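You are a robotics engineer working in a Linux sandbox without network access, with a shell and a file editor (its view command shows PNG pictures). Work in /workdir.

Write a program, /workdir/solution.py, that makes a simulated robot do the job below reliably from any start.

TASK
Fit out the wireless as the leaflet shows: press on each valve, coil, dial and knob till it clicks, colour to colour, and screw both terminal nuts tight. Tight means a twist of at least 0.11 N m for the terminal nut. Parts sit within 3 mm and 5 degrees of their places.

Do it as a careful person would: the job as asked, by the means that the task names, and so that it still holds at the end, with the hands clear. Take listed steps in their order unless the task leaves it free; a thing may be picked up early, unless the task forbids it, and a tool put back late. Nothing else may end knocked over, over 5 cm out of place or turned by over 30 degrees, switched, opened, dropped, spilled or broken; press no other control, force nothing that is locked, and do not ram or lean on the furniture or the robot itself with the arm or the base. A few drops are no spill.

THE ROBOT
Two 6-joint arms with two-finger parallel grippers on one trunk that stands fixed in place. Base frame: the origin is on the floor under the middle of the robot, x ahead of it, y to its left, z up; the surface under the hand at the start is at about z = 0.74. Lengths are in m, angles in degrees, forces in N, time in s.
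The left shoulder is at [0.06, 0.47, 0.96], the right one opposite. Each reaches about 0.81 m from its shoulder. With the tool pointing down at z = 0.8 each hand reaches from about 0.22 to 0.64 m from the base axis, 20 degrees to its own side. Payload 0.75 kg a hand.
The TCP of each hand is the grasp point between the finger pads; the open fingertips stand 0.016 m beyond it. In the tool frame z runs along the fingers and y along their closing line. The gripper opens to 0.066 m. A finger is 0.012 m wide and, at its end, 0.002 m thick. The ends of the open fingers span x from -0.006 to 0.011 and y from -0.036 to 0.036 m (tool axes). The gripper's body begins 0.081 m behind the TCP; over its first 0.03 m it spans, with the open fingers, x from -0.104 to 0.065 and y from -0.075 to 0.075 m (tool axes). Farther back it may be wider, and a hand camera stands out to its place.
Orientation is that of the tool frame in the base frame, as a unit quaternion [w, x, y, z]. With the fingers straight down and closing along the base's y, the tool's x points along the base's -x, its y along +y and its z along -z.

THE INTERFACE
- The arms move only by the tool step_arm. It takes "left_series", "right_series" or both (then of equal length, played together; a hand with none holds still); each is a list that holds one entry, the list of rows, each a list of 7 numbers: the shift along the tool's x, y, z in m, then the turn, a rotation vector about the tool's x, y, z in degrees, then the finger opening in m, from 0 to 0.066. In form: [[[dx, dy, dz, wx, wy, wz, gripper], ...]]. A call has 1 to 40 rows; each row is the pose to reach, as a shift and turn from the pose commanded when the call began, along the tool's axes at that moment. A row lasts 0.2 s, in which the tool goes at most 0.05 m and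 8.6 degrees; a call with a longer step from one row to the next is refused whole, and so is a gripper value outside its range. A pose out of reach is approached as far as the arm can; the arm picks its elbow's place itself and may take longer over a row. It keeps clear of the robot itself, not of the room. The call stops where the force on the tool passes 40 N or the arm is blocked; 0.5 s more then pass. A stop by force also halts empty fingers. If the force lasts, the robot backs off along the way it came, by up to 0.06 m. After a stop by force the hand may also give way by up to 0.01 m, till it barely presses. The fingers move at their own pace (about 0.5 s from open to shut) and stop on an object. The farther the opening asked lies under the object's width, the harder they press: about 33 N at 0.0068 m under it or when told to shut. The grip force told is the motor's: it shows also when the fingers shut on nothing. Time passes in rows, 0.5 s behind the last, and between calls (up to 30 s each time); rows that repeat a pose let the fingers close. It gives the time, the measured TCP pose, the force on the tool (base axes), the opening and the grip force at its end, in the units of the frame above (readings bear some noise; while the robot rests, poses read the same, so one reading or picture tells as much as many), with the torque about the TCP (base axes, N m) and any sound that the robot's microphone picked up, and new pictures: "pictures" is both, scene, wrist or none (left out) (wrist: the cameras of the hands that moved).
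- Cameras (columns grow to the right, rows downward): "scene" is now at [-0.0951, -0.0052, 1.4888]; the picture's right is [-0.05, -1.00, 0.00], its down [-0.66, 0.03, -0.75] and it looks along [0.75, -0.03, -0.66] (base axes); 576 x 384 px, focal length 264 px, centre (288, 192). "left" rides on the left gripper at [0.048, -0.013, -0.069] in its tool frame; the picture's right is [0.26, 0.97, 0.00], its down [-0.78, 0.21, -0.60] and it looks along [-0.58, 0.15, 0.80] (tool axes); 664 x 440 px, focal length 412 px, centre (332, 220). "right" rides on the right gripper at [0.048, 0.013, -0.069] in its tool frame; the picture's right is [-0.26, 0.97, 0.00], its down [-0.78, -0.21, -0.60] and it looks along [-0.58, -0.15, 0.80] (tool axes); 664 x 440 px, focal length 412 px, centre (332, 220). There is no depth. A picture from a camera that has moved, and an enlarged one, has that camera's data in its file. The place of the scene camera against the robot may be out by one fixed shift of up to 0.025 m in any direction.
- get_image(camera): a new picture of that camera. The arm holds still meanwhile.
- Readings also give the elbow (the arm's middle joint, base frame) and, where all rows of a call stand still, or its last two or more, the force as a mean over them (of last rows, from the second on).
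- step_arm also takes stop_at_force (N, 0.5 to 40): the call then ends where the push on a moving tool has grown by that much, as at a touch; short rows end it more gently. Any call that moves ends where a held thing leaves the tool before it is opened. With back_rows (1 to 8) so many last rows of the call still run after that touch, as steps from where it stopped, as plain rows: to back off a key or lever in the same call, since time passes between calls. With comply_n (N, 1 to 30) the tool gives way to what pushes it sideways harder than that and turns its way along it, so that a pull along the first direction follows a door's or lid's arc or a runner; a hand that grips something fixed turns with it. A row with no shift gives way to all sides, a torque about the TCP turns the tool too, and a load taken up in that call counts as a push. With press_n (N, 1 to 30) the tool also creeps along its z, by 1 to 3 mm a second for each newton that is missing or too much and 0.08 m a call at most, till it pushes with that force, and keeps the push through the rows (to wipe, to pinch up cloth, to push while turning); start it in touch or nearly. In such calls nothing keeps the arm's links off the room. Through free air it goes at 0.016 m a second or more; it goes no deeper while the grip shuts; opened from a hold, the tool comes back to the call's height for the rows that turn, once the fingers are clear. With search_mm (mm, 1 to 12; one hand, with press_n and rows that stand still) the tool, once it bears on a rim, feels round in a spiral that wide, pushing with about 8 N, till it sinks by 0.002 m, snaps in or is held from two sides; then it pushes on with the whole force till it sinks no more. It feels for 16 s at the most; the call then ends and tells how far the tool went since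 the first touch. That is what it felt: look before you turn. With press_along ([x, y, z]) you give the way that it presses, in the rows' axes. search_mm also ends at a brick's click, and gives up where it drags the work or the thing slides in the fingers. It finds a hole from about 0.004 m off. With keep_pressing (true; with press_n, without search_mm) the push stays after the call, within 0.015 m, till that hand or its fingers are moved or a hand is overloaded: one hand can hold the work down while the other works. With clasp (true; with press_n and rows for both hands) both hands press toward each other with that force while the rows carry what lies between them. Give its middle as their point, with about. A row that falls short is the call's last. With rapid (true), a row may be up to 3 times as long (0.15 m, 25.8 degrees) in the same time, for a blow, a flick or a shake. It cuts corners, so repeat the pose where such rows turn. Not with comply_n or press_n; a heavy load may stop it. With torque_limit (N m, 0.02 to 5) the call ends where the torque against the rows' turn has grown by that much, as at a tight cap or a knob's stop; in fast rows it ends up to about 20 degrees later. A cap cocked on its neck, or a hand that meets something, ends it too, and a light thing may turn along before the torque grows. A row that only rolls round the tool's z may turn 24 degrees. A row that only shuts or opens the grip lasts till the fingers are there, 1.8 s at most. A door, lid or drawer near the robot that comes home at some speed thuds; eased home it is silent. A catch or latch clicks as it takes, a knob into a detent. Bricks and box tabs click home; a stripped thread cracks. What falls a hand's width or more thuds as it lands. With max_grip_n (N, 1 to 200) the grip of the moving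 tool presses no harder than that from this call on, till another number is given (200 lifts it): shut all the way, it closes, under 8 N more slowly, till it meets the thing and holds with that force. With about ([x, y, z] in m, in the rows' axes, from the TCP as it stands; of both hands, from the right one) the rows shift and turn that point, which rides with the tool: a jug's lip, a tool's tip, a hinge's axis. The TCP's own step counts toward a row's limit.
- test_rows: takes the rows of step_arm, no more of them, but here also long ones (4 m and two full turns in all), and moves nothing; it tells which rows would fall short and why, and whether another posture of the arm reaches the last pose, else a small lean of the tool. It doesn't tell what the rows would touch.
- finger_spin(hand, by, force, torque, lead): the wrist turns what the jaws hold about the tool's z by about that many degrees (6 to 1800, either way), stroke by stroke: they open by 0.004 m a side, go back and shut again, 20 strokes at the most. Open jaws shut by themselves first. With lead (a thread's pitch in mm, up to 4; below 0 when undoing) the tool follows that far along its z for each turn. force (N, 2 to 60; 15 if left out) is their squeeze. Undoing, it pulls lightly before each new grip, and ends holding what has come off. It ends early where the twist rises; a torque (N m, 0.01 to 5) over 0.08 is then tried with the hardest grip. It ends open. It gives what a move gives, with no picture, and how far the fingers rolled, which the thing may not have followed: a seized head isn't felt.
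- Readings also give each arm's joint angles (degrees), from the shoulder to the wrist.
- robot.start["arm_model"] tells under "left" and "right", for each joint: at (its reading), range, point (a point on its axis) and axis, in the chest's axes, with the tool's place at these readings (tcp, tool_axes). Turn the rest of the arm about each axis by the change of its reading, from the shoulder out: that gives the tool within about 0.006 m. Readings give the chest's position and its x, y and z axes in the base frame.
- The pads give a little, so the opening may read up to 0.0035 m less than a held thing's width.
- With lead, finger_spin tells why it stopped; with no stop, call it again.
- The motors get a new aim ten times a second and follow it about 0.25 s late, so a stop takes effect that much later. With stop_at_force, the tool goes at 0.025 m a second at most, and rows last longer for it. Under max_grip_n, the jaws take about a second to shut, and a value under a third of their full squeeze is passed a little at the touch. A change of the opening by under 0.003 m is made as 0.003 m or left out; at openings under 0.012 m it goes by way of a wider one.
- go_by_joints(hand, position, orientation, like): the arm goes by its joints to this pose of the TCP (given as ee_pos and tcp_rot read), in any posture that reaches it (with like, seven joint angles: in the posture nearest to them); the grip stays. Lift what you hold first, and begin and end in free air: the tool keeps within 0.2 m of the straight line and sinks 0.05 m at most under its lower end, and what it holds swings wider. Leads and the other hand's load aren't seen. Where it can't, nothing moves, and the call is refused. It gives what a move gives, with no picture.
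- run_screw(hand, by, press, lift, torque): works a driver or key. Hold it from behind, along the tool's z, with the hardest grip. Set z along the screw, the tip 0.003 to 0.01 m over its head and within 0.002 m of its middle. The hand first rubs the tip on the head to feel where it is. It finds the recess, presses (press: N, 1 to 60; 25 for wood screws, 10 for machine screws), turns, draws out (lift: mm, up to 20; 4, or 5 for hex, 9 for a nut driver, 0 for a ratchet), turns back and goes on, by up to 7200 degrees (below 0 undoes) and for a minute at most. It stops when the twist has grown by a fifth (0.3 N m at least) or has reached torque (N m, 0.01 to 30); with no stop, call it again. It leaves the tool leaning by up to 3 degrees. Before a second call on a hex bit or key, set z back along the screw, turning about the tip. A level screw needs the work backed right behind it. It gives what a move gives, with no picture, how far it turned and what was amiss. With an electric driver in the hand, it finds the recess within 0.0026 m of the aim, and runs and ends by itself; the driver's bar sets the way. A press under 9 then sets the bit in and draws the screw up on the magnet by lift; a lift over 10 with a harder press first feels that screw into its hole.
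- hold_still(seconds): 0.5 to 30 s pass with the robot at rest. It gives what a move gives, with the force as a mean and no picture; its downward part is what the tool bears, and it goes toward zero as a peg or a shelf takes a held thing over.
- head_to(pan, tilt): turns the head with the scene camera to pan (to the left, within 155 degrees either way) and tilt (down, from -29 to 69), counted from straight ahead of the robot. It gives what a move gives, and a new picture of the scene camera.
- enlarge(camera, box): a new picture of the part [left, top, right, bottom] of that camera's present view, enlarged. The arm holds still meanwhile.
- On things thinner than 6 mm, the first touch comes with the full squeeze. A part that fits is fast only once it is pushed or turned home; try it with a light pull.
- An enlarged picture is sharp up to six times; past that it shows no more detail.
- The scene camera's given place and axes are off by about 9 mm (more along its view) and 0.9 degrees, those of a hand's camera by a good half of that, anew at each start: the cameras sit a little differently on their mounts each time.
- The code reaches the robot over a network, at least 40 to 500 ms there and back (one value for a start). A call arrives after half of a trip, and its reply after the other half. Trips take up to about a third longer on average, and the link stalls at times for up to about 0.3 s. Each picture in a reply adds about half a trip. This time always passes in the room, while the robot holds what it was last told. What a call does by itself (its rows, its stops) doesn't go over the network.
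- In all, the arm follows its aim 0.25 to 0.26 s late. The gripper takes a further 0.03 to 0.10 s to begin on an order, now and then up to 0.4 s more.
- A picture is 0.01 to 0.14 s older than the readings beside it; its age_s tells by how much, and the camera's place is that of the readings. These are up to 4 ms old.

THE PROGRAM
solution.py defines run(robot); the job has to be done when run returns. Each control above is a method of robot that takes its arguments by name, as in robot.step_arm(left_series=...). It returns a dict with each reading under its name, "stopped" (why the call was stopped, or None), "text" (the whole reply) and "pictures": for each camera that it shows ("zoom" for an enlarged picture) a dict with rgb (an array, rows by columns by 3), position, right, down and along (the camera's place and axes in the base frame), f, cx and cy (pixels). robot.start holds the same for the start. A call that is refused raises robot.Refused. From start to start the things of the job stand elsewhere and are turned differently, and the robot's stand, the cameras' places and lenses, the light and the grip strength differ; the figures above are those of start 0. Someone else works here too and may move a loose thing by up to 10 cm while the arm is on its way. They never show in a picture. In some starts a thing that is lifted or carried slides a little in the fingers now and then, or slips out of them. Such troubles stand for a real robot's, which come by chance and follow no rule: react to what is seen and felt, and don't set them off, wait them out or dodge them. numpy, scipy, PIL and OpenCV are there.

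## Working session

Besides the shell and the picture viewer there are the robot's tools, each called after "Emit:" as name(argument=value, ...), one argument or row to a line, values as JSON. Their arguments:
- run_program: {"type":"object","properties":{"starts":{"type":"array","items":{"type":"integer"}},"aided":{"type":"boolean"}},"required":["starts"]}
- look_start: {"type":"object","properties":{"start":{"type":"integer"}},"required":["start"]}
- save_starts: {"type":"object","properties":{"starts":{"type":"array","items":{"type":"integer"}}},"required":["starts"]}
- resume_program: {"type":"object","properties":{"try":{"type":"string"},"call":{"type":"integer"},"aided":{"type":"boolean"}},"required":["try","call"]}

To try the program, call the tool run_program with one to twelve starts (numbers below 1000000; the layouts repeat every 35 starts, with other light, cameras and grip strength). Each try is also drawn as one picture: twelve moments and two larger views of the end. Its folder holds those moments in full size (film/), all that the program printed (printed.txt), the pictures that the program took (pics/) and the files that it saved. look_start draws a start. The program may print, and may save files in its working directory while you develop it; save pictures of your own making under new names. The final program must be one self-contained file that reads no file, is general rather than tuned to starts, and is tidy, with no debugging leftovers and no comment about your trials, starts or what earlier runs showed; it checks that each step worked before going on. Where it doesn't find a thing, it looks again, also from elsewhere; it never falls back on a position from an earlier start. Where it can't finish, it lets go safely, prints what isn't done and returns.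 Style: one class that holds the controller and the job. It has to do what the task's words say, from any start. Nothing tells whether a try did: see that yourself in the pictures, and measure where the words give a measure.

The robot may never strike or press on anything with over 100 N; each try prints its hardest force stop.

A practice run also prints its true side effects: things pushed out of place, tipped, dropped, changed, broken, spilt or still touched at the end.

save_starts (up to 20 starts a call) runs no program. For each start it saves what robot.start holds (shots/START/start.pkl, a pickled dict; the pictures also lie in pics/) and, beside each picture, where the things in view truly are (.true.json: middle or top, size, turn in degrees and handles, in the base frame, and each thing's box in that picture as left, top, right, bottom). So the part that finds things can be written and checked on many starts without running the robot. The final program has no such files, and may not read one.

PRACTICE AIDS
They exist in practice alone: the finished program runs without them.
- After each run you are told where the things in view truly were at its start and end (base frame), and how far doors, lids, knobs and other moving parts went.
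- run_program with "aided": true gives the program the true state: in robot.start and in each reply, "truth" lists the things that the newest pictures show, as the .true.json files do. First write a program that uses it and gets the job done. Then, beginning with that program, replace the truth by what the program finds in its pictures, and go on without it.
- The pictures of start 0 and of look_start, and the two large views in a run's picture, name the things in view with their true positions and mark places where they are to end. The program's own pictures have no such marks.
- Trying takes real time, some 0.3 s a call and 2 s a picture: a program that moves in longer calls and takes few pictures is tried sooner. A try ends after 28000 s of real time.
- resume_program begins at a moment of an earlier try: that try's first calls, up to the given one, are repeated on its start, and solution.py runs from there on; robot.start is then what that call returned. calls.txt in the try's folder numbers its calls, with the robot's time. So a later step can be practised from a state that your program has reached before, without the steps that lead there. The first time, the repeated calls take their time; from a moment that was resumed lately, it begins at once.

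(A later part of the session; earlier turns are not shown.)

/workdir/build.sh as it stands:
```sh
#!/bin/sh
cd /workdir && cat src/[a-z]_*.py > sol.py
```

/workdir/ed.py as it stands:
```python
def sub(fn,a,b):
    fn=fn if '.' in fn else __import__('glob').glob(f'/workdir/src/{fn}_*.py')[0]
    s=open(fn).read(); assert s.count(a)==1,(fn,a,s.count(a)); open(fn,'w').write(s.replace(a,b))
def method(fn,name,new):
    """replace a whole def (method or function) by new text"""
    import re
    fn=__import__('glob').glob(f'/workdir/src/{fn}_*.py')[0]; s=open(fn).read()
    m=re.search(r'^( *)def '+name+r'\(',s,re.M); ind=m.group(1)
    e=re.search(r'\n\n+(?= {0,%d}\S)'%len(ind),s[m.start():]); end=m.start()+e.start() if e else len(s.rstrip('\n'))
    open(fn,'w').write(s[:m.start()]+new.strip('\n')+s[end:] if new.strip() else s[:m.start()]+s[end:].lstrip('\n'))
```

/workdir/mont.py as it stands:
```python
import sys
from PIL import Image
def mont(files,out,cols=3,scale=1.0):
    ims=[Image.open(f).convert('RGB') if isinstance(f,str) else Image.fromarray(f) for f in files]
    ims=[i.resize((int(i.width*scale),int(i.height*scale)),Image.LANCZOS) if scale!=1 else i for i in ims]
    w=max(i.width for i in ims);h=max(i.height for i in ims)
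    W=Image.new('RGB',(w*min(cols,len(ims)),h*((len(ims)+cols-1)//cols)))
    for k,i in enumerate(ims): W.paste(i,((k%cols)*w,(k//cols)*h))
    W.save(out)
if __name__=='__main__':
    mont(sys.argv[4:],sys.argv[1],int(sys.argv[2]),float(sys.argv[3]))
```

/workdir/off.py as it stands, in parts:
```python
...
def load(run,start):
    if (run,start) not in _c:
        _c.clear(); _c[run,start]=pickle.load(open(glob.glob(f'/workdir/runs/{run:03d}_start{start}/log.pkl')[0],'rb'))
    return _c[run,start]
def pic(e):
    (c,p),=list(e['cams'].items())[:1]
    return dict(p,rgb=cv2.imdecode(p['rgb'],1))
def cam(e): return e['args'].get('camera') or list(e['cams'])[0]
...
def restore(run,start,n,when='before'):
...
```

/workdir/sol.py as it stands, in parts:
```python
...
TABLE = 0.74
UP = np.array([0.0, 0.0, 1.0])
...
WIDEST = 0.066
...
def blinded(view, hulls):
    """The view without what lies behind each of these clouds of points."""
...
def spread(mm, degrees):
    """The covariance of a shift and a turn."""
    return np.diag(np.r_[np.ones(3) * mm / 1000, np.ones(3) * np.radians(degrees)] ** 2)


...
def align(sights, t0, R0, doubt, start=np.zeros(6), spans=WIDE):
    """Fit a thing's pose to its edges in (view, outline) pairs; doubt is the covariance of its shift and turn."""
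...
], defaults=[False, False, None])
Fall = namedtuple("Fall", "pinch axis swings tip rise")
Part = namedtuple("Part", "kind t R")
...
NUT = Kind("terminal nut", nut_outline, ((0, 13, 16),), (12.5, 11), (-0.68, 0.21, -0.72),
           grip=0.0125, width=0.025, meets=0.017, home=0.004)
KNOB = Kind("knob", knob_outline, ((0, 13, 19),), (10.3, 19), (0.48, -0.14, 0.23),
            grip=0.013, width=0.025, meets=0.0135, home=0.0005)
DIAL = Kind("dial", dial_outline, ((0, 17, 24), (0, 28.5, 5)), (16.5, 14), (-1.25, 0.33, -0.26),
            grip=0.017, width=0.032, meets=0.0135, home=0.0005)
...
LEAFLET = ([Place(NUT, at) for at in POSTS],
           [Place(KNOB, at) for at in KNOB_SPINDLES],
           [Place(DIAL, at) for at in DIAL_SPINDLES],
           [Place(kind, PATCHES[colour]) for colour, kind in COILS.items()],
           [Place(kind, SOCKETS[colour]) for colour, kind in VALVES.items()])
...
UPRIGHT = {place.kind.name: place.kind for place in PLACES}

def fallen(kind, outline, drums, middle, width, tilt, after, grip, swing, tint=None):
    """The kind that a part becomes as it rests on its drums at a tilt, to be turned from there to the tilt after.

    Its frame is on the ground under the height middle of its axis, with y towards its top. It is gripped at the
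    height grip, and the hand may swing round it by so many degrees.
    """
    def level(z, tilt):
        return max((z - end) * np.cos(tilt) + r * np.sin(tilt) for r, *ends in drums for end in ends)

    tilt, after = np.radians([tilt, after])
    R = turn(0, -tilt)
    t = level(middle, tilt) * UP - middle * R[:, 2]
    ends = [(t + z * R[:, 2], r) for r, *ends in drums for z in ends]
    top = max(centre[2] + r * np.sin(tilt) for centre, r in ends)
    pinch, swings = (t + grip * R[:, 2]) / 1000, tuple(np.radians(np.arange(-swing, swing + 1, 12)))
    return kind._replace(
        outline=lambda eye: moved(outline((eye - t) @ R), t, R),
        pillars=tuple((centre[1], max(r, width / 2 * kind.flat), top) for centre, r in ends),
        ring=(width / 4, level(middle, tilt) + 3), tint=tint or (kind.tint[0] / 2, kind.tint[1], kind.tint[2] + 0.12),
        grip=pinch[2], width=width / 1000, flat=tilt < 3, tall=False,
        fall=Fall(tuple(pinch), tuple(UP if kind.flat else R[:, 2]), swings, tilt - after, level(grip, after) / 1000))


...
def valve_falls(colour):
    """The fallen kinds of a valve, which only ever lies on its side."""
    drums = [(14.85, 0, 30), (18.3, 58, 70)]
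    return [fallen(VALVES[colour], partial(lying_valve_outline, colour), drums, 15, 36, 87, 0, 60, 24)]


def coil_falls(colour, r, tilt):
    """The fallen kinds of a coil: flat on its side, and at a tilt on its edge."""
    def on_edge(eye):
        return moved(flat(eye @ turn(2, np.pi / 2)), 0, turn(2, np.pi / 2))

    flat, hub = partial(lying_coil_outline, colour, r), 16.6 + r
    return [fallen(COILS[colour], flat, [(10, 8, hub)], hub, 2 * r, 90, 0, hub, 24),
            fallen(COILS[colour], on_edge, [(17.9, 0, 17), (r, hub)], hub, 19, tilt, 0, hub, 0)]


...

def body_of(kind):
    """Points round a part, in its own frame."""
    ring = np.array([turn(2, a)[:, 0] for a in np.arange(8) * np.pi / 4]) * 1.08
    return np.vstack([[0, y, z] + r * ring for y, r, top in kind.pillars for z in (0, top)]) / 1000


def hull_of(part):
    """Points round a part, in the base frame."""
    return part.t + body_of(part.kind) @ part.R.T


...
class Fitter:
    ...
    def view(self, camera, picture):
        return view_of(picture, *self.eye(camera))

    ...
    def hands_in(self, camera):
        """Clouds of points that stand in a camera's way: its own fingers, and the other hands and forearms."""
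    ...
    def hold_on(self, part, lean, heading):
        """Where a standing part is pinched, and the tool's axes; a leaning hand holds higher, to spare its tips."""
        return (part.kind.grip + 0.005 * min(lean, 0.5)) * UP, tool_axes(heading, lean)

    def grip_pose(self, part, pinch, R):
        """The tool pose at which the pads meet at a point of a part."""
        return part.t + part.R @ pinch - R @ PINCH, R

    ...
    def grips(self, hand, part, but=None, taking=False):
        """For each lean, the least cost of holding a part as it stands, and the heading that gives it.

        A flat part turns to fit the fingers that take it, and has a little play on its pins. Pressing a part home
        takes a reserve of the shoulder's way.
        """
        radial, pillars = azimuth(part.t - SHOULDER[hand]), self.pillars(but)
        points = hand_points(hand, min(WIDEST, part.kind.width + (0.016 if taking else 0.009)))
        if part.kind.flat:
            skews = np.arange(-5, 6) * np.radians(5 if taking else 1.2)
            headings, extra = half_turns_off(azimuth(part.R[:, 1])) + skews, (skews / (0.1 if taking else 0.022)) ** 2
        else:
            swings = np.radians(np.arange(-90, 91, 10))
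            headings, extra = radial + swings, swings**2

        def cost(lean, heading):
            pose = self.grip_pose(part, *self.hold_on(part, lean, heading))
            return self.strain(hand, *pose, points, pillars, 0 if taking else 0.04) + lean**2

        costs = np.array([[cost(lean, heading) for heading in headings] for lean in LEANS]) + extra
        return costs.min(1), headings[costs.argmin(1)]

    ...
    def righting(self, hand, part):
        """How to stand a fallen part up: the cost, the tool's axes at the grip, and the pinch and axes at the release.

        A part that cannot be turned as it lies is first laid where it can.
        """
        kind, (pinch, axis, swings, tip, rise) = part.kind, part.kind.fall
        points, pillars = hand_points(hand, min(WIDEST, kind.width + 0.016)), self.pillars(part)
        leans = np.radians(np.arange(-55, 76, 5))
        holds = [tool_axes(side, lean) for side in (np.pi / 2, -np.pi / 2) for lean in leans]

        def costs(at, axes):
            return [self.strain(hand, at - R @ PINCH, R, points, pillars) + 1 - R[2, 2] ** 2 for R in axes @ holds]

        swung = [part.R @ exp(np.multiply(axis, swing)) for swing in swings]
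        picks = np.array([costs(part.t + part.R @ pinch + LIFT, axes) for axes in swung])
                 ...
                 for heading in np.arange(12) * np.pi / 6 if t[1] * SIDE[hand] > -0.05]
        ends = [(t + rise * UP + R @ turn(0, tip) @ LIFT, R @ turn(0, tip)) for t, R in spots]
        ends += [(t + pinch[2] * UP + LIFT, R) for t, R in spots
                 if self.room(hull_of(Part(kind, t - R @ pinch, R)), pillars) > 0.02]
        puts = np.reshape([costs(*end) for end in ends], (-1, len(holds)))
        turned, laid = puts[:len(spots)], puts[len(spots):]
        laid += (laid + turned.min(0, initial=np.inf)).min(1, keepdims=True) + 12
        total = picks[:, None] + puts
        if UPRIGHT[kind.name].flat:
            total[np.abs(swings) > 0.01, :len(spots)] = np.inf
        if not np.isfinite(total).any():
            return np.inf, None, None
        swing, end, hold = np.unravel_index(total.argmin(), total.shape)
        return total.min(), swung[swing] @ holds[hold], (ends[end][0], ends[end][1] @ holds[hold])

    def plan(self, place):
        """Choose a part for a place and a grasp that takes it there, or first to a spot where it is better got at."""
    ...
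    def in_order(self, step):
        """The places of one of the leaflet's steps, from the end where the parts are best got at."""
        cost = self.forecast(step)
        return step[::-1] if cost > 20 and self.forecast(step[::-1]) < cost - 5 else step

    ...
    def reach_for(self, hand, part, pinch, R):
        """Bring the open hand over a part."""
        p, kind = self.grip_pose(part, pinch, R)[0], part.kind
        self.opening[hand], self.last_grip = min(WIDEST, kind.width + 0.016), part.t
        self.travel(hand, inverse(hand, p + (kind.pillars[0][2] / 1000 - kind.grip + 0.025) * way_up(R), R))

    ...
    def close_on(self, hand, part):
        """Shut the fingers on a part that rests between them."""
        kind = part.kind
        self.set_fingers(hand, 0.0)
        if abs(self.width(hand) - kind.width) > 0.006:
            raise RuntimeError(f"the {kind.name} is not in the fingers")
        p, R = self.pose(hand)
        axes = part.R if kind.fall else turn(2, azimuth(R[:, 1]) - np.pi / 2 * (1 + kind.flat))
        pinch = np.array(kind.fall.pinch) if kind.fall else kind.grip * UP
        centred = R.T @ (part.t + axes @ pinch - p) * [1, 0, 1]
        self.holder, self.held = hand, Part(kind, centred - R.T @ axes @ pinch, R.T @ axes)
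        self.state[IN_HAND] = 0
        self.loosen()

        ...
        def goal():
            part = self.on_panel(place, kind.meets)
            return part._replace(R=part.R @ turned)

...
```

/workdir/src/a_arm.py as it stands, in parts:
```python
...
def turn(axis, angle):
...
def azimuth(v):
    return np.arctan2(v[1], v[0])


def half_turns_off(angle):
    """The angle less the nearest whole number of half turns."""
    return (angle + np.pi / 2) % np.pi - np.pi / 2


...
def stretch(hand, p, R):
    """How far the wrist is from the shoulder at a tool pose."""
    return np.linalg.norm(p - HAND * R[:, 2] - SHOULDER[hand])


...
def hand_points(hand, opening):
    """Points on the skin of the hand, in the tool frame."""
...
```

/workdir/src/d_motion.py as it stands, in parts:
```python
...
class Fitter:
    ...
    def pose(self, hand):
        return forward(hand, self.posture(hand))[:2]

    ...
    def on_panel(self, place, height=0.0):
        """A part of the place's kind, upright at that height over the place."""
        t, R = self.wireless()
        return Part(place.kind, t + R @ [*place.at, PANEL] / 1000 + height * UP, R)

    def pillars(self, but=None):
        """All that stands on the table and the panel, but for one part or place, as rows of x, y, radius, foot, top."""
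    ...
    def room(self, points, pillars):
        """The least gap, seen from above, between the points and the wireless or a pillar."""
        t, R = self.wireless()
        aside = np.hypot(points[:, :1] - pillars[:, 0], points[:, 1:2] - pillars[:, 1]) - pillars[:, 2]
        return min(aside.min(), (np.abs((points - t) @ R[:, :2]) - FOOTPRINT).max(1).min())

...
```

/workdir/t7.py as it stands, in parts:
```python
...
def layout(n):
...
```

```bash
cd /workdir; cat > n1.py <<'E'
from off import *
import sys
def height(f,view,place):
    best=None
    for h in (0.004,0.007,0.010):
        _,t,R=f.on_panel(place,h)
        fit=align([(view,NUT.outline)],t,R,spread([0.3,0.3,3],0.3),spans=(8,5,4,3))
        if best is None or fit.agree>best.agree: best=fit
    return best
for run,sts in ((40,[105,106,107,116,117,118,119,120,121,122,123,75]),(43,[129,130,131])):
  for st in sts:
    L=load(run,st); o=[]
    for e in L[:-1]:
        if e['cams'] and 'screw' in e['by']:
            f=restore(run,st,e['n']+1); h=cam(e); view=blinded(f.view(h,pic(e)),f.hands_in(h))
            place=min(LEAFLET[0],key=lambda p:np.linalg.norm(f.on_panel(p).t-f.pose(h)[0]))
            fit=height(f,view,place); z=(fit.t-f.on_panel(place).t)[2]*1000
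            T=[t for t in e.get('truth') or [] if 'nut' in t['name'] and np.linalg.norm(np.array(t['centre'])-fit.t)<.03]
            o.append('%s %.1f/%s %.2f/%d'%('G' if 'grip_nut' in e['by'] else 'h',z,'%.0f'%(T[0]['centre'][2]*1000-804) if T else '?',fit.agree,fit.count))
    print(st,' | '.join(o),flush=True)
E
python3 n1.py
```

```text
105 h 7.4/10 0.09/94 | G 0.5/8 0.30/90 | G 4.3/4 0.26/92 | h 2.7/10 0.11/80 | G 0.3/4 0.27/80
106 h 8.5/10 0.11/90 | G -1.5/4 0.27/80 | h 0.8/10 0.09/80 | G 6.2/4 0.20/77
107 h 3.4/10 0.12/80 | G 9.7/4 0.12/80 | h 1.4/10 0.13/80 | G 9.8/4 0.14/80
116 h 0.1/10 0.08/80 | G 4.1/4 0.21/80 | h 1.8/10 0.08/80 | G 1.5/4 0.21/80
117 h 4.0/10 0.12/90 | G 6.0/6 0.25/80 | G 5.9/4 0.22/80 | h 1.9/10 0.11/80 | G 11.3/4 0.49/80
118 h 8.7/10 0.08/96 | G 12.8/8 0.21/86 | G 5.1/4 0.18/80 | h 11.1/10 0.05/84 | G 5.4/4 0.18/80
119 h 10.4/10 0.10/94 | G 13.9/4 0.24/92 | h 9.2/10 0.09/88 | G 14.2/4 0.39/84
120 h 9.8/10 0.09/96 | G 1.0/4 0.26/88 | h 7.4/10 0.09/84 | G 11.5/4 0.48/86
121 h 2.2/10 0.08/90 | G 1.3/4 0.19/80 | h 2.8/10 0.10/80 | G 4.8/4 0.18/80
122 h 4.4/10 0.08/86 | G 8.9/4 0.23/80 | h 1.3/10 0.10/80 | G 11.2/4 0.19/80
123 h 12.5/10 0.15/96 | G 4.4/4 0.18/80 | h 12.1/10 0.11/80 | G 1.6/4 0.14/80
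75 h 10.7/10 0.12/84 | G 7.0/4 0.19/80 | h 9.6/10 0.09/86 | G 3.5/4 0.21/80
129 h 7.6/10 0.07/88 | G 3.2/4 0.70/63 | h 5.9/10 0.11/80 | G 9.5/4 0.15/78
130 h 8.1/10 0.13/94 | G 4.6/7 0.28/84 | G 8.2/4 0.24/88 | h 3.2/10 0.12/80 | G 7.0/4 0.15/80
131 h 4.9/10 0.11/80 | G 6.0/4 0.21/80 | h 5.8/10 0.13/80 | G 6.0/4 0.20/80
```

```bash
cd /workdir; sed -i "s/f=restore(run,st,e\['n'\]+1); h=cam(e);/f=restore(run,st,e['n']); f.state=L[e['n']]['before']['state']; h=cam(e);/" n1.py; python3 n1.py
```

```text
105 h 11.4/10 0.78/80 | G 7.7/8 0.70/98 | G 4.2/4 0.74/96 | h 11.7/10 0.69/80 | G 4.7/4 0.67/80
106 h 10.1/10 0.75/80 | G 3.8/4 0.67/90 | h 10.0/10 0.72/80 | G 3.6/4 0.71/80
107 h 9.2/10 0.70/80 | G 3.2/4 0.67/80 | h 9.1/10 0.64/80 | G 3.3/4 0.65/80
116 h 10.0/10 0.70/80 | G 3.8/4 0.67/80 | h 10.2/10 0.69/80 | G 3.3/4 0.70/80
117 h 10.4/10 0.70/80 | G 5.9/6 0.66/85 | G 3.4/4 0.72/92 | h 9.4/10 0.71/80 | G 4.2/4 0.68/80
118 h 9.4/10 0.67/80 | G 7.2/8 0.70/90 | G 3.2/4 0.62/88 | h 12.2/10 0.63/80 | G 5.1/4 0.67/84
119 h 9.9/10 0.72/80 | G 3.5/4 0.67/92 | h 9.8/10 0.67/80 | G 3.2/4 0.68/86
120 h 9.9/10 0.73/84 | G 3.9/4 0.74/96 | h 9.9/10 0.70/80 | G 3.5/4 0.65/86
121 h 9.8/10 0.68/80 | G 6.4/4 0.72/94 | h 9.6/10 0.71/80 | G 2.5/4 0.67/84
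122 h 9.3/10 0.74/80 | G 4.2/4 0.66/88 | h 9.4/10 0.72/80 | G 3.4/4 0.69/88
123 h 9.6/10 0.74/80 | G 5.9/4 0.70/90 | h 9.4/10 0.70/80 | G 2.5/4 0.70/80
75 h 9.3/10 0.70/80 | G 4.0/4 0.70/80 | h 9.0/10 0.70/80 | G 3.7/4 0.68/80
129 h 10.3/10 0.72/80 | G 3.8/4 0.70/80 | h 9.5/10 0.71/80 | G 4.4/4 0.62/80
130 h 11.5/10 0.73/80 | G 7.1/7 0.70/96 | G 3.8/4 0.75/94 | h 11.9/10 0.67/80 | G 5.3/4 0.68/80
131 h 10.2/10 0.67/80 | G 3.0/4 0.65/80 | h 9.7/10 0.68/80 | G 4.4/4 0.68/80
```

```bash
cd /workdir; cat > tl.py <<'E'
import sys,glob
d=glob.glob('runs/%03d_start%s'%(int(sys.argv[1]),sys.argv[2]))[0]
L=[l.split() for l in open(d+'/calls.txt')]; P=sorted(glob.glob(d+'/pics/*.png'))[5:]
t0=0;o=[];k=0
for l in L:
    t=float(l[1]); tag={'step_arm':':','get_image':'G','enlarge':'E','head_to':'H'}.get(l[3],'J'); p=''
    if tag in 'GEH': p='<%s>'%P[k].split('/')[-1][:5]; k+=1
    if int(sys.argv[3])<=int(l[0])<=int(sys.argv[4]): o.append('%s%s%s'%(l[0],tag,p or '%.1f'%(t-t0)))
    t0=t
print(' '.join(o))
E
python3 tl.py 41 134 500 640; echo; python3 tl.py 41 129 440 530
```

```text
500:1.6 501:1.4 502:1.6 503:3.8 504:3.9 505:4.4 506G<374_r> 507:2.4 508:2.0 509G<377_r> 510:1.6 511G<379_r> 512:1.5 513:1.6 514:1.8 515G<383_r> 516:3.4 517:1.5 518:2.1 519:3.6 520E<387_r> 521E<388_z> 522E<391_r> 523:2.9 524G<392_z> 525:2.8 526:2.9 527G<396_r> 528:2.8 529:2.9 530G<397_z> 531:2.7 532:3.0 533G<410_r> 534:2.7 535:2.2 536G<413_r> 537:2.2 538:2.3 539G<415_r> 540:2.2 541:3.3 542G<419_r> 543:3.1 544:3.4 545G<422_r> 546:3.2 547:8.7 548G<423_z> 549:2.5 550G<426_r> 551:3.9 552G<427_z> 553:4.2 554E<433_r> 555E<434_z> 556E<446_r> 557:2.9 558G<449_r> 559:2.7 560:3.0 561G<451_r> 562:2.8 563:2.8 564G<455_r> 565:2.8 566:3.0 567G<458_r> 568:2.8 569:2.2 570G<459_z> 571:2.1 572:2.4 573G<463_r> 574:2.1 575:3.3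 576G<464_z> 577:3.2 578:3.3 579G<470_r> 580:3.2 581:10.4 582G<471_z> 583:2.5 584G<482_l> 585:2.7 586G<485_l> 587:3.7 588E<488_l> 589E<492_l> 590E<496_l> 591:2.9 592G<497_z> 593:2.7 594:3.0 595G<500_l> 596:2.7 597:2.8 598G<501_z> 599:2.8 600:3.0 601G<505_l> 602:2.7 603:2.2 604G<506_z> 605:2.2 606:2.4 607G<523_l> 608:2.1 609:3.4 610G<526_l> 611:3.1 612:3.4 613G<528_l> 614:3.1 615:9.4 616G<532_l> 617:2.4 618G<535_l> 619:4.1 620G<536_z> 621:4.2 622E<539_l> 623E<540_z> 624E<546_l> 625:2.9 626G<547_z> 627:2.8 628:2.9 629G<559_l> 630:2.9 631:2.8 632G<562_l> 633:2.7 634:3.0 635G<564_l> 636:2.7 637:2.2 638G<568_l> 639:2.2 640:2.3

440:1.4 441:1.4 442:1.1 443:1.9 444:4.2 445:3.9 446:3.6 447G<387_r> 448:2.7 449:1.6 450G<391_r> 451:1.5 452G<392_z> 453:2.0 454:1.4 455:1.4 456G<395_r> 457:2.0 458:1.3 459:1.7 460:3.2 461E<396_z> 462E<402_r> 463E<403_z> 464:2.6 465G<416_l> 466:2.4 467:2.7 468G<419_l> 469:2.4 470:2.7 471G<421_l> 472:2.5 473:2.8 474G<425_l> 475:2.5 476:1.9 477G<428_l> 478:1.8 479:2.1 480G<429_z> 481:2.0 482:3.0 483G<432_l> 484:2.8 485:3.1 486G<433_z> 487:2.8 488:9.5 489G<437_l> 490:2.4 491G<438_z> 492:3.8 493G<444_l> 494:3.5 495E<445_z> 496E<448_l> 497E<449_z> 498:2.6 499G<460_l> 500:2.5 501:2.6 502G<463_l> 503:2.4 504:2.7 505G<465_l> 506:2.4 507:2.8 508G<469_l> 509:2.4 510:2.0 511G<472_l> 512:1.9 513:2.1 514G<473_z> 515:1.8 516:3.1 517G<476_l> 518:2.8 519:3.1 520G<477_z> 521:2.8 522:10.3 523G<482_l> 524:2.2 525G<483_z> 526:3.8 527G<495_l> 528:3.1 529E<498_l> 530E<500_l>
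```

```bash
cd /workdir; ls runs/041_start134/pics/*.png | awk -F/ '{print $4}' | awk -F_ '$1>500 && $1<640' | tr '\n' ' '; echo; python3 tl.py 41 134 470 505 | sed 's/<[^>]*>//g'; ls runs/041_start129/pics/*.png | awk -F/ '{print $4}' | awk -F_ '$1>500 && $1<600' | tr '\n' ' '
```

```text
501_zoom.png 505_left.png 506_zoom.png 523_left.png 526_left.png 528_left.png 532_left.png 535_left.png 536_zoom.png 539_left.png 540_zoom.png 546_left.png 547_zoom.png 559_left.png 562_left.png 564_left.png 568_left.png 574_zoom.png 575_zoom.png 576_zoom.png 578_left.png 581_right.png 584_left.png 587_right.png 590_left.png 593_right.png 596_left.png 599_right.png 603_left.png 605_left.png 607_left.png 609_zoom.png 610_zoom.png 611_zoom.png 613_left.png 616_right.png 619_left.png 622_right.png 626_left.png 629_right.png 632_left.png 635_right.png 638_left.png 
470:3.2 471G 472:1.9 473:1.5 474G 475:1.6 476G 477:2.1 478:1.6 479:1.6 480G 481:2.6 482:4.1 483G 484E 485:1.6 486:1.4 487G 488E 489:2.0 490:1.4 491:1.2 492:1.4 493G 494E 495:1.9 496:1.6 497:1.6 498:1.5 499:1.6 500:1.6 501:1.4 502:1.6 503:3.8 504:3.9 505:4.4
504_left.png 509_zoom.png 510_zoom.png 511_zoom.png 514_left.png 517_right.png 520_left.png 523_right.png 526_left.png 529_right.png 532_left.png 536_right.png 539_left.png 541_left.png 543_left.png 545_zoom.png 546_zoom.png 547_zoom.png 549_left.png 552_right.png 556_left.png 559_right.png 562_left.png 565_right.png 568_left.png 571_right.png 575_left.png 577_left.png 579_left.png 581_zoom.png 582_zoom.png 583_zoom.png 585_left.png 588_right.png 591_left.png 594_right.png 597_left.png 
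```

```bash
cd /workdir; P=runs/041_start134/pics; Q=runs/041_start129/pics; ls $Q/*.png | awk -F/ '{print $4}' | awk -F_ '$1>490 && $1<510' | tr '\n' ' '; python3 mont.py v/a.png 3 0.62 $P/564_left.png $P/568_left.png $P/575_zoom.png $P/603_left.png $Q/504_left.png $Q/539_left.png; python3 - <<'E'
import json
for f in ('041_start134/pics/568_left','041_start134/pics/564_left','041_start129/pics/504_left'):
    j=json.load(open('/workdir/runs/'+f+'.json')); print(f,j['position'],j['along'])
E
```

```text
495_left.png 498_left.png 500_left.png 504_left.png 509_zoom.png 041_start134/pics/568_left [0.6059, 0.2681, 0.8347] [0.9322, -0.2896, -0.217]
041_start134/pics/564_left [0.6075, 0.2689, 0.8264] [0.9404, -0.2693, -0.2073]
041_start129/pics/504_left [0.6144, 0.3472, 0.7989] [0.9946, -0.0681, 0.0776]
```

View /workdir/v/a.png

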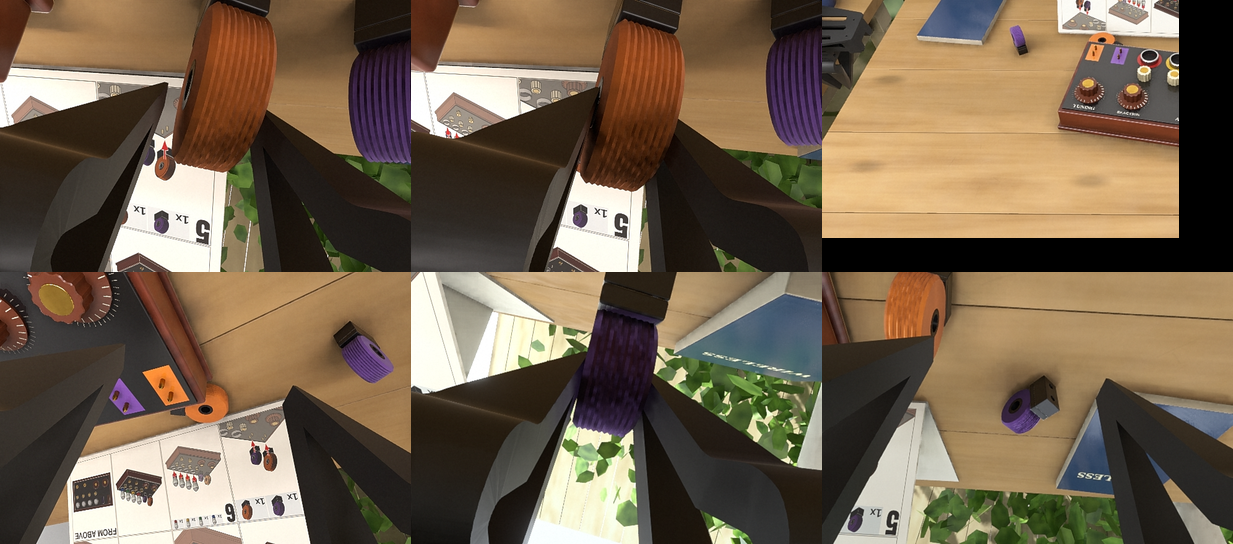

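```bash
cd /workdir; cat > solution.py <<'E'
def run(robot):
    s=robot.start
    print([s['left_'+k] for k in ('ee_pos','joint angles','ft_force','wrist_torque','gripper_width')],s['stopped'],s.get('heard'),[k for k in s if 'reach' in k])
E
```

```text
(no output)
```

Emit:
resume_program(
  try="041_start134",
  call=516,
)

```text
start 134: the program ran to its end; ended at 901 s after 0 calls; force stops 1, the hardest at 40 N; side effects: none; picture: runs/047_start134/film.png
truly, at the start (base frame, m): valve wireless middle [0.548, -0.01, 0.776], turned -100.0 degrees; red valve middle [0.588, -0.418, 0.784], turned -63.0 degrees; yellow valve middle [0.634, -0.296, 0.784], turned -97.0 degrees; green valve middle [0.571, -0.294, 0.784], turned -104.0 degrees; blue valve middle [0.764, -0.378, 0.784], turned -102.0 degrees; orange coil middle [0.687, 0.234, 0.777], turned -120.0 degrees; purple coil middle [0.705, 0.299, 0.77], turned -61.0 degrees; large brown dial middle [0.528, 0.252, 0.752], turned -92.0 degrees; large brown dial middle [0.54, 0.329, 0.752], turned -84.0 degrees; small cream knob middle [0.507, -0.251, 0.749], turned -62.0 degrees; small cream knob middle [0.485, -0.334, 0.749], turned -101.0 degrees; small cream knob middle [0.461, -0.394, 0.749], turned -72.0 degrees; small cream knob middle [0.362, 0.11, 0.749], turned -108.0 degrees; terminal nut middle [0.38, 0.206, 0.748], turned -100.0 degrees; terminal nut middle [0.469, 0.322, 0.748], turned -120.0 degrees
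truly, at the end (base frame, m): valve wireless middle [0.547, -0.011, 0.776], turned -100.0 degrees; red valve middle [0.588, -0.418, 0.784], turned -63.0 degrees; yellow valve middle [0.634, -0.296, 0.784], turned -97.0 degrees; green valve middle [0.571, -0.294, 0.784], turned -104.0 degrees; blue valve middle [0.764, -0.378, 0.784], turned -102.0 degrees; orange coil middle [0.71, 0.113, 0.75], turned -126.0 degrees; purple coil middle [0.705, 0.299, 0.77], turned -61.0 degrees; large brown dial middle [0.522, 0.124, 0.809], turned -105.0 degrees; large brown dial middle [0.508, 0.042, 0.809], turned -111.0 degrees; small cream knob middle [0.543, -0.092, 0.806], turned -50.0 degrees; small cream knob middle [0.533, -0.149, 0.806], turned -94.0 degrees; small cream knob middle [0.553, -0.035, 0.806], turned -38.0 degrees; small cream knob middle [0.563, 0.022, 0.806], turned -100.0 degrees; terminal nut middle [0.478, -0.059, 0.808], turned -148.0 degrees; terminal nut middle [0.465, -0.133, 0.808], turned -135.0 degrees; leaflet middle [0.844, 0.009, 0.873], turned -93.0 degrees
[[0.6478, 0.164, 0.8904], [29.1, 44.5, 0.0, 62.0, -9.2, 36.1, 20.2], [7.8, -4.8, 1.9], [0.19, 0.15, 0.0], 0.0] stopped in row 10 (left hand): the held thing left the tool; the commanded pose is now the measured one thud []
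```

```bash
cd /workdir; cat > sl.py <<'E'
import glob,pickle,numpy as np,re,sys
tot=0
for d in sorted(glob.glob('runs/0*_start*')):
    r=int(d[5:8])
    if r<int(sys.argv[1]) or r in(37,38,39): continue
    try: txt=open(d+'/printed.txt').read()
    except: continue
    n=sum(1 for _ in open(d+'/calls.txt')) if glob.glob(d+'/calls.txt') else 0
    if n>500: tot+=1
    if 'left the tool' not in txt and 'slipped' not in txt: continue
    if not glob.glob(d+'/log.pkl'): print(d,re.findall(r'the ([a-z ]*) has slipped',txt)); continue
    L=pickle.load(open(d+'/log.pkl','rb'))
    for k,e in enumerate(L):
        if e.get('stopped') and 'left the tool' in e['stopped']:
            h='left' if 'left_series' in e['args'] else 'right'; b=e['before']; name=b['held'] and b['held'][0]
            j=max(i for i in range(k) if 'close_on' in L[i]['by'] or ('take' in L[i]['by'] and 'set_fingers' in L[i]['by']))
            p=np.array(e[h+'_ee_pos']); T=[t for x in L[k:k+12] for t in x.get('truth') or [] if name in t['name']]
            T=[t for t in T if t['centre'][2]<.795 or t.get('tilt',0)>10]
            T.sort(key=lambda t:np.linalg.norm(np.array(t['centre'])-p))
            print(d[5:],e['n'],name,e['by'][-4:-2],'dt %.0f'%(e['t']-L[j]['t']),'from',np.round(L[j][h+'_ee_pos'],2),'at',np.round(p,2),'->',T and (T[0]['centre'],T[0].get('tilt')))
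print('full runs',tot)
E
python3 sl.py 29
```

```text
029_start6 551 red valve ['travel', 'move'] dt 4 from [ 0.58 -0.38  0.8 ] at [ 0.58 -0.36  0.91] -> ([0.597, -0.407, 0.784], 0)
033_start55 469 orange coil ['travel', 'move'] dt 4 from [0.64 0.25 0.8 ] at [0.64 0.23 0.88] -> ([0.672, 0.193, 0.75], 90)
035_start100 160 terminal nut ['take', 'move'] dt 2 from [0.35 0.16 0.77] at [0.35 0.16 0.79] -> ([0.365, 0.155, 0.748], 0)
035_start101 547 red valve ['travel', 'move'] dt 5 from [ 0.58 -0.4   0.81] at [ 0.58 -0.35  0.93] -> ([0.597, -0.382, 0.784], 0)
036_start75 42 terminal nut ['travel', 'move'] dt 4 from [0.5  0.4  0.76] at [0.5  0.3  0.85] -> ([0.468, 0.381, 0.748], 180)
040_start119 204 terminal nut ['travel', 'move'] dt 4 from [ 0.38 -0.01  0.76] at [ 0.39 -0.01  0.87] -> []
040_start122 167 terminal nut ['pick_up', 'move'] dt 2 from [ 0.35 -0.    0.76] at [ 0.35 -0.    0.78] -> ([0.35, -0.002, 0.748], 0)
040_start122 542 orange coil ['travel', 'move'] dt 4 from [0.69 0.23 0.8 ] at [0.68 0.22 0.89] -> ([0.751, 0.196, 0.763], 82)
040_start75 192 terminal nut ['travel', 'move'] dt 3 from [0.35 0.   0.76] at [0.35 0.   0.79] -> ([0.351, 0.002, 0.748], 0)
runs/041_start129 ['purple coil']
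runs/041_start134 ['orange coil']
runs/044_start129 []
runs/047_start134 []
full runs 74
```

```bash
cd /workdir; cat > rm.py <<'E'
from t7 import *
rng=np.random.default_rng(0); res={}
for n in range(int(sys.argv[1]),35,int(sys.argv[2])):
    f=layout(n); f.fitted=[p for p in PLACES if p.kind in(NUT,KNOB,DIAL)]; L=[p for p in f.loose if p.kind not in(NUT,KNOB,DIAL)]
    for part in L:
        if part.kind.tall and 'valve' not in sys.argv or not part.kind.tall and 'valve' in sys.argv: continue
        for i,k in enumerate(FALLS[part.kind]):
            for rep in range(1 if part.kind.tall else 2):
                f.loose=[p for p in L if p is not part]
                for _ in range(50):
                    q=Part(k,part.t+np.r_[rng.normal(0,.035,2)+[.01,0],0],turn(2,rng.uniform(0,6.28)))
                    if f.room(hull_of(q),f.pillars())>0: break
                f.loose=f.loose+[q]; hand='left' if q.t[1]>0 else 'right'
                c=f.righting(hand,q)[0]; res.setdefault((k.name[-5:] if k.name[-1]=='e' else k.name,i),[]).append((np.isfinite(c),np.linalg.norm((q.t-SHOULDER[hand])[:2]),f.room(hull_of(q),f.pillars(q))))
for k,v in res.items():
    v=np.array(v); print(k,'%.2f of %d'%(v[:,0].mean(),len(v)),'| fails (reach,room):',' '.join('%.0f/%.0f'%(r*100,g*1000) for ok,r,g in v if not ok))
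E
time (python3 rm.py 0 3 & python3 rm.py 1 3 valve; wait)
```

```text
('valve', 0) 0.77 of 48 | fails (reach,room): 74/88 72/29 51/7 72/32 70/16 69/9 74/87 74/23 69/16 63/15 73/80
('orange coil', 0) 0.50 of 24 | fails (reach,room): 73/25 74/10 67/25 72/13 74/113 77/49 66/10 72/54 68/28 67/14 74/1 70/54
('orange coil', 1) 0.58 of 24 | fails (reach,room): 76/87 69/1 69/42 74/110 70/74 71/47 68/54 63/1 67/8 70/23
('purple coil', 0) 0.88 of 24 | fails (reach,room): 74/90 72/70 74/46
('purple coil', 1) 0.71 of 24 | fails (reach,room): 64/10 63/65 66/22 68/73 66/40 68/108 70/6
real	1m7.230s
user	1m40.963s
sys	0m0.116s
```

```bash
cd /workdir; python3 - <<'E'
from ed import *
sub('c','[(10, 8, hub)], hub, 2 * r, 90, 0, hub, 24)','[(10, 8, hub)], hub, 2 * r, 90, 0, hub, 36)')
sub('c','hub, 19, tilt, 0, hub, 0)','hub, 19, tilt, 0, hub, 48)')
sub('c','drums, 15, 36, 87, 0, 60, 24)','drums, 15, 36, 87, 0, 60, 48)')
E
./build.sh; sed -i 's/f.loose=\[p for p in L if p is not part\]/f.loose=[p for p in L if p is not part and p.kind.tall!=part.kind.tall]/' rm.py;  time (python3 rm.py 0 3 & python3 rm.py 1 3 valve; wait)
```

```text
('valve', 0) 0.92 of 48 | fails (reach,room): 69/9 73/35 71/100 78/74
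('orange coil', 0) 0.67 of 24 | fails (reach,room): 73/25 74/10 73/93 77/92 65/33 71/28 66/41 71/12
('orange coil', 1) 0.88 of 24 | fails (reach,room): 76/104 72/13 74/144
('purple coil', 0) 0.83 of 24 | fails (reach,room): 67/48 77/182 75/100 69/133
('purple coil', 1) 1.00 of 24 | fails (reach,room): 
real	1m5.172s
user	1m39.067s
sys	0m0.104s
```

```bash
cd /workdir; python3 - <<'E'
from ed import *
sub('c','drums, 15, 36, 87, 0, 60, 48)','drums, 15, 36, 87, 0, 60, 36)')
sub('c','Fall = namedtuple("Fall", "pinch axis swings tip rise")','Fall = namedtuple("Fall", "pinch axis swings tip rise yields")')
sub('c','def fallen(kind, outline, drums, middle, width, tilt, after, grip, swing, tint=None):','def fallen(kind, outline, drums, middle, width, tilt, after, grip, swing, tint=None, yields=True):')
sub('c','''    height grip, and the hand may swing round it by so many degrees.
''','''    height grip, and the hand may swing round it by so many degrees; if it yields, it turns to fit the fingers.
''')
sub('c','''        fall=Fall(tuple(pinch), tuple(UP if kind.flat else R[:, 2]), swings, tilt - after, level(grip, after) / 1000))''',
'''        fall=Fall(tuple(pinch), tuple(UP if kind.flat else R[:, 2]), swings, tilt - after,
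                  level(grip, after) / 1000, yields))''')
sub('c','hub, 2 * r, 90, 0, hub, 36)','hub, 2 * r, 90, 0, hub, 36, yields=False)')
sub('c','''def body_of(kind):''','''def gape(kind):
    """How far the fingers open to take a part; a fallen coil may lie askew between them."""
    return WIDEST if kind.fall and UPRIGHT[kind.name].flat else min(WIDEST, kind.width + 0.016)


def body_of(kind):''')
sub('g','''        points = hand_points(hand, min(WIDEST, part.kind.width + (0.016 if taking else 0.009)))''','''        points = hand_points(hand, gape(part.kind) if taking else part.kind.width + 0.009)''')
sub('g','''        kind, (pinch, axis, swings, tip, rise) = part.kind, part.kind.fall
        points, pillars = hand_points(hand, min(WIDEST, kind.width + 0.016)), self.pillars(part)''','''        kind, (pinch, axis, swings, tip, rise, yields) = part.kind, part.kind.fall
        points, pillars = hand_points(hand, gape(kind)), self.pillars(part)''')
sub('g','''        if UPRIGHT[kind.name].flat:
            total''','''        if not yields:
            total''')
sub('h','''self.opening[hand], self.last_grip = min(WIDEST, kind.width + 0.016), part.t''','''self.opening[hand], self.last_grip = gape(kind), part.t''')
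sub('h','''        axes = part.R if kind.fall else turn(2, azimuth(R[:, 1]) - np.pi / 2 * (1 + kind.flat))
        pinch = np.array(kind.fall.pinch) if kind.fall else kind.grip * UP
''','''        if kind.fall:
            skew = half_turns_off(azimuth(R[:, 1]) - azimuth(part.R[:, 0]))
            axes, pinch = turn(2, skew * kind.fall.yields) @ part.R, np.array(kind.fall.pinch)
        else:
            axes, pinch = turn(2, azimuth(R[:, 1]) - np.pi / 2 * (1 + kind.flat)), kind.grip * UP
''')
E
./build.sh; cat > t7b.py <<'E'
from t7 import *
for n in range(int(sys.argv[1]),35,2):
    f=layout(n); out=[]; mx=0
    for step in LEAFLET:
      for place in f.in_order(step):
        s=place.kind.name[0]
        for leg in range(3):
            try: g=f.plan(place)
            except RuntimeError as e: s+='X'; f.loose=[p for p in f.loose if p.kind is not place.kind or place.kind in(KNOB,NUT,DIAL)]; break
            f.loose=[p for p in f.loose if p is not g.part]
            a=f.grip_pose(g.part,*f.hold_on(g.part,g.lean,g.heading)); hd=azimuth(g.turned[:,0])+np.pi/2*g.part.kind.flat
            b=f.grip_pose(g.goal,*f.hold_on(g.goal,g.lean,hd)); r=max(stretch(g.hand,p+.035*UP,R) for p,R in(a,b))
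            s+='%s%d/%d'%(g.hand[0].upper(),round(np.degrees(g.lean)),g.cost)+('!%.0f'%(r*1000) if r>.598 else '')
            if g.goal.t[2]>TABLE+.01: break
            f.loose.append(g.goal._replace(R=g.turned)); s+='>'
        f.fitted.append(place)
        if '!' in s or 'X' in s or g.cost>25: out.append(s)
    print(n,' '.join(out),flush=True)
E
time (python3 t7b.py 0 > o1.txt & python3 t7b.py 1 > o2.txt; wait); sort -n o1.txt o2.txt | tr '\n' ';'
```

```text
0 ;1 ;2 ;3 ;4 ;5 ;6 ;7 ;8 ;9 ;10 yR42/14!601;11 ;12 ;13 yR36/19!598;14 ;15 ;16 ;17 ;18 yR45/9!598;19 ;20 yR33/11!605;21 yR36/11!604;22 ;23 ;24 ;25 ;26 ;27 ;28 ;29 ;30 ;31 ;32 ;33 pL60/31;34 ;
real	5m23.601s
user	10m35.007s
sys	0m0.131s
```

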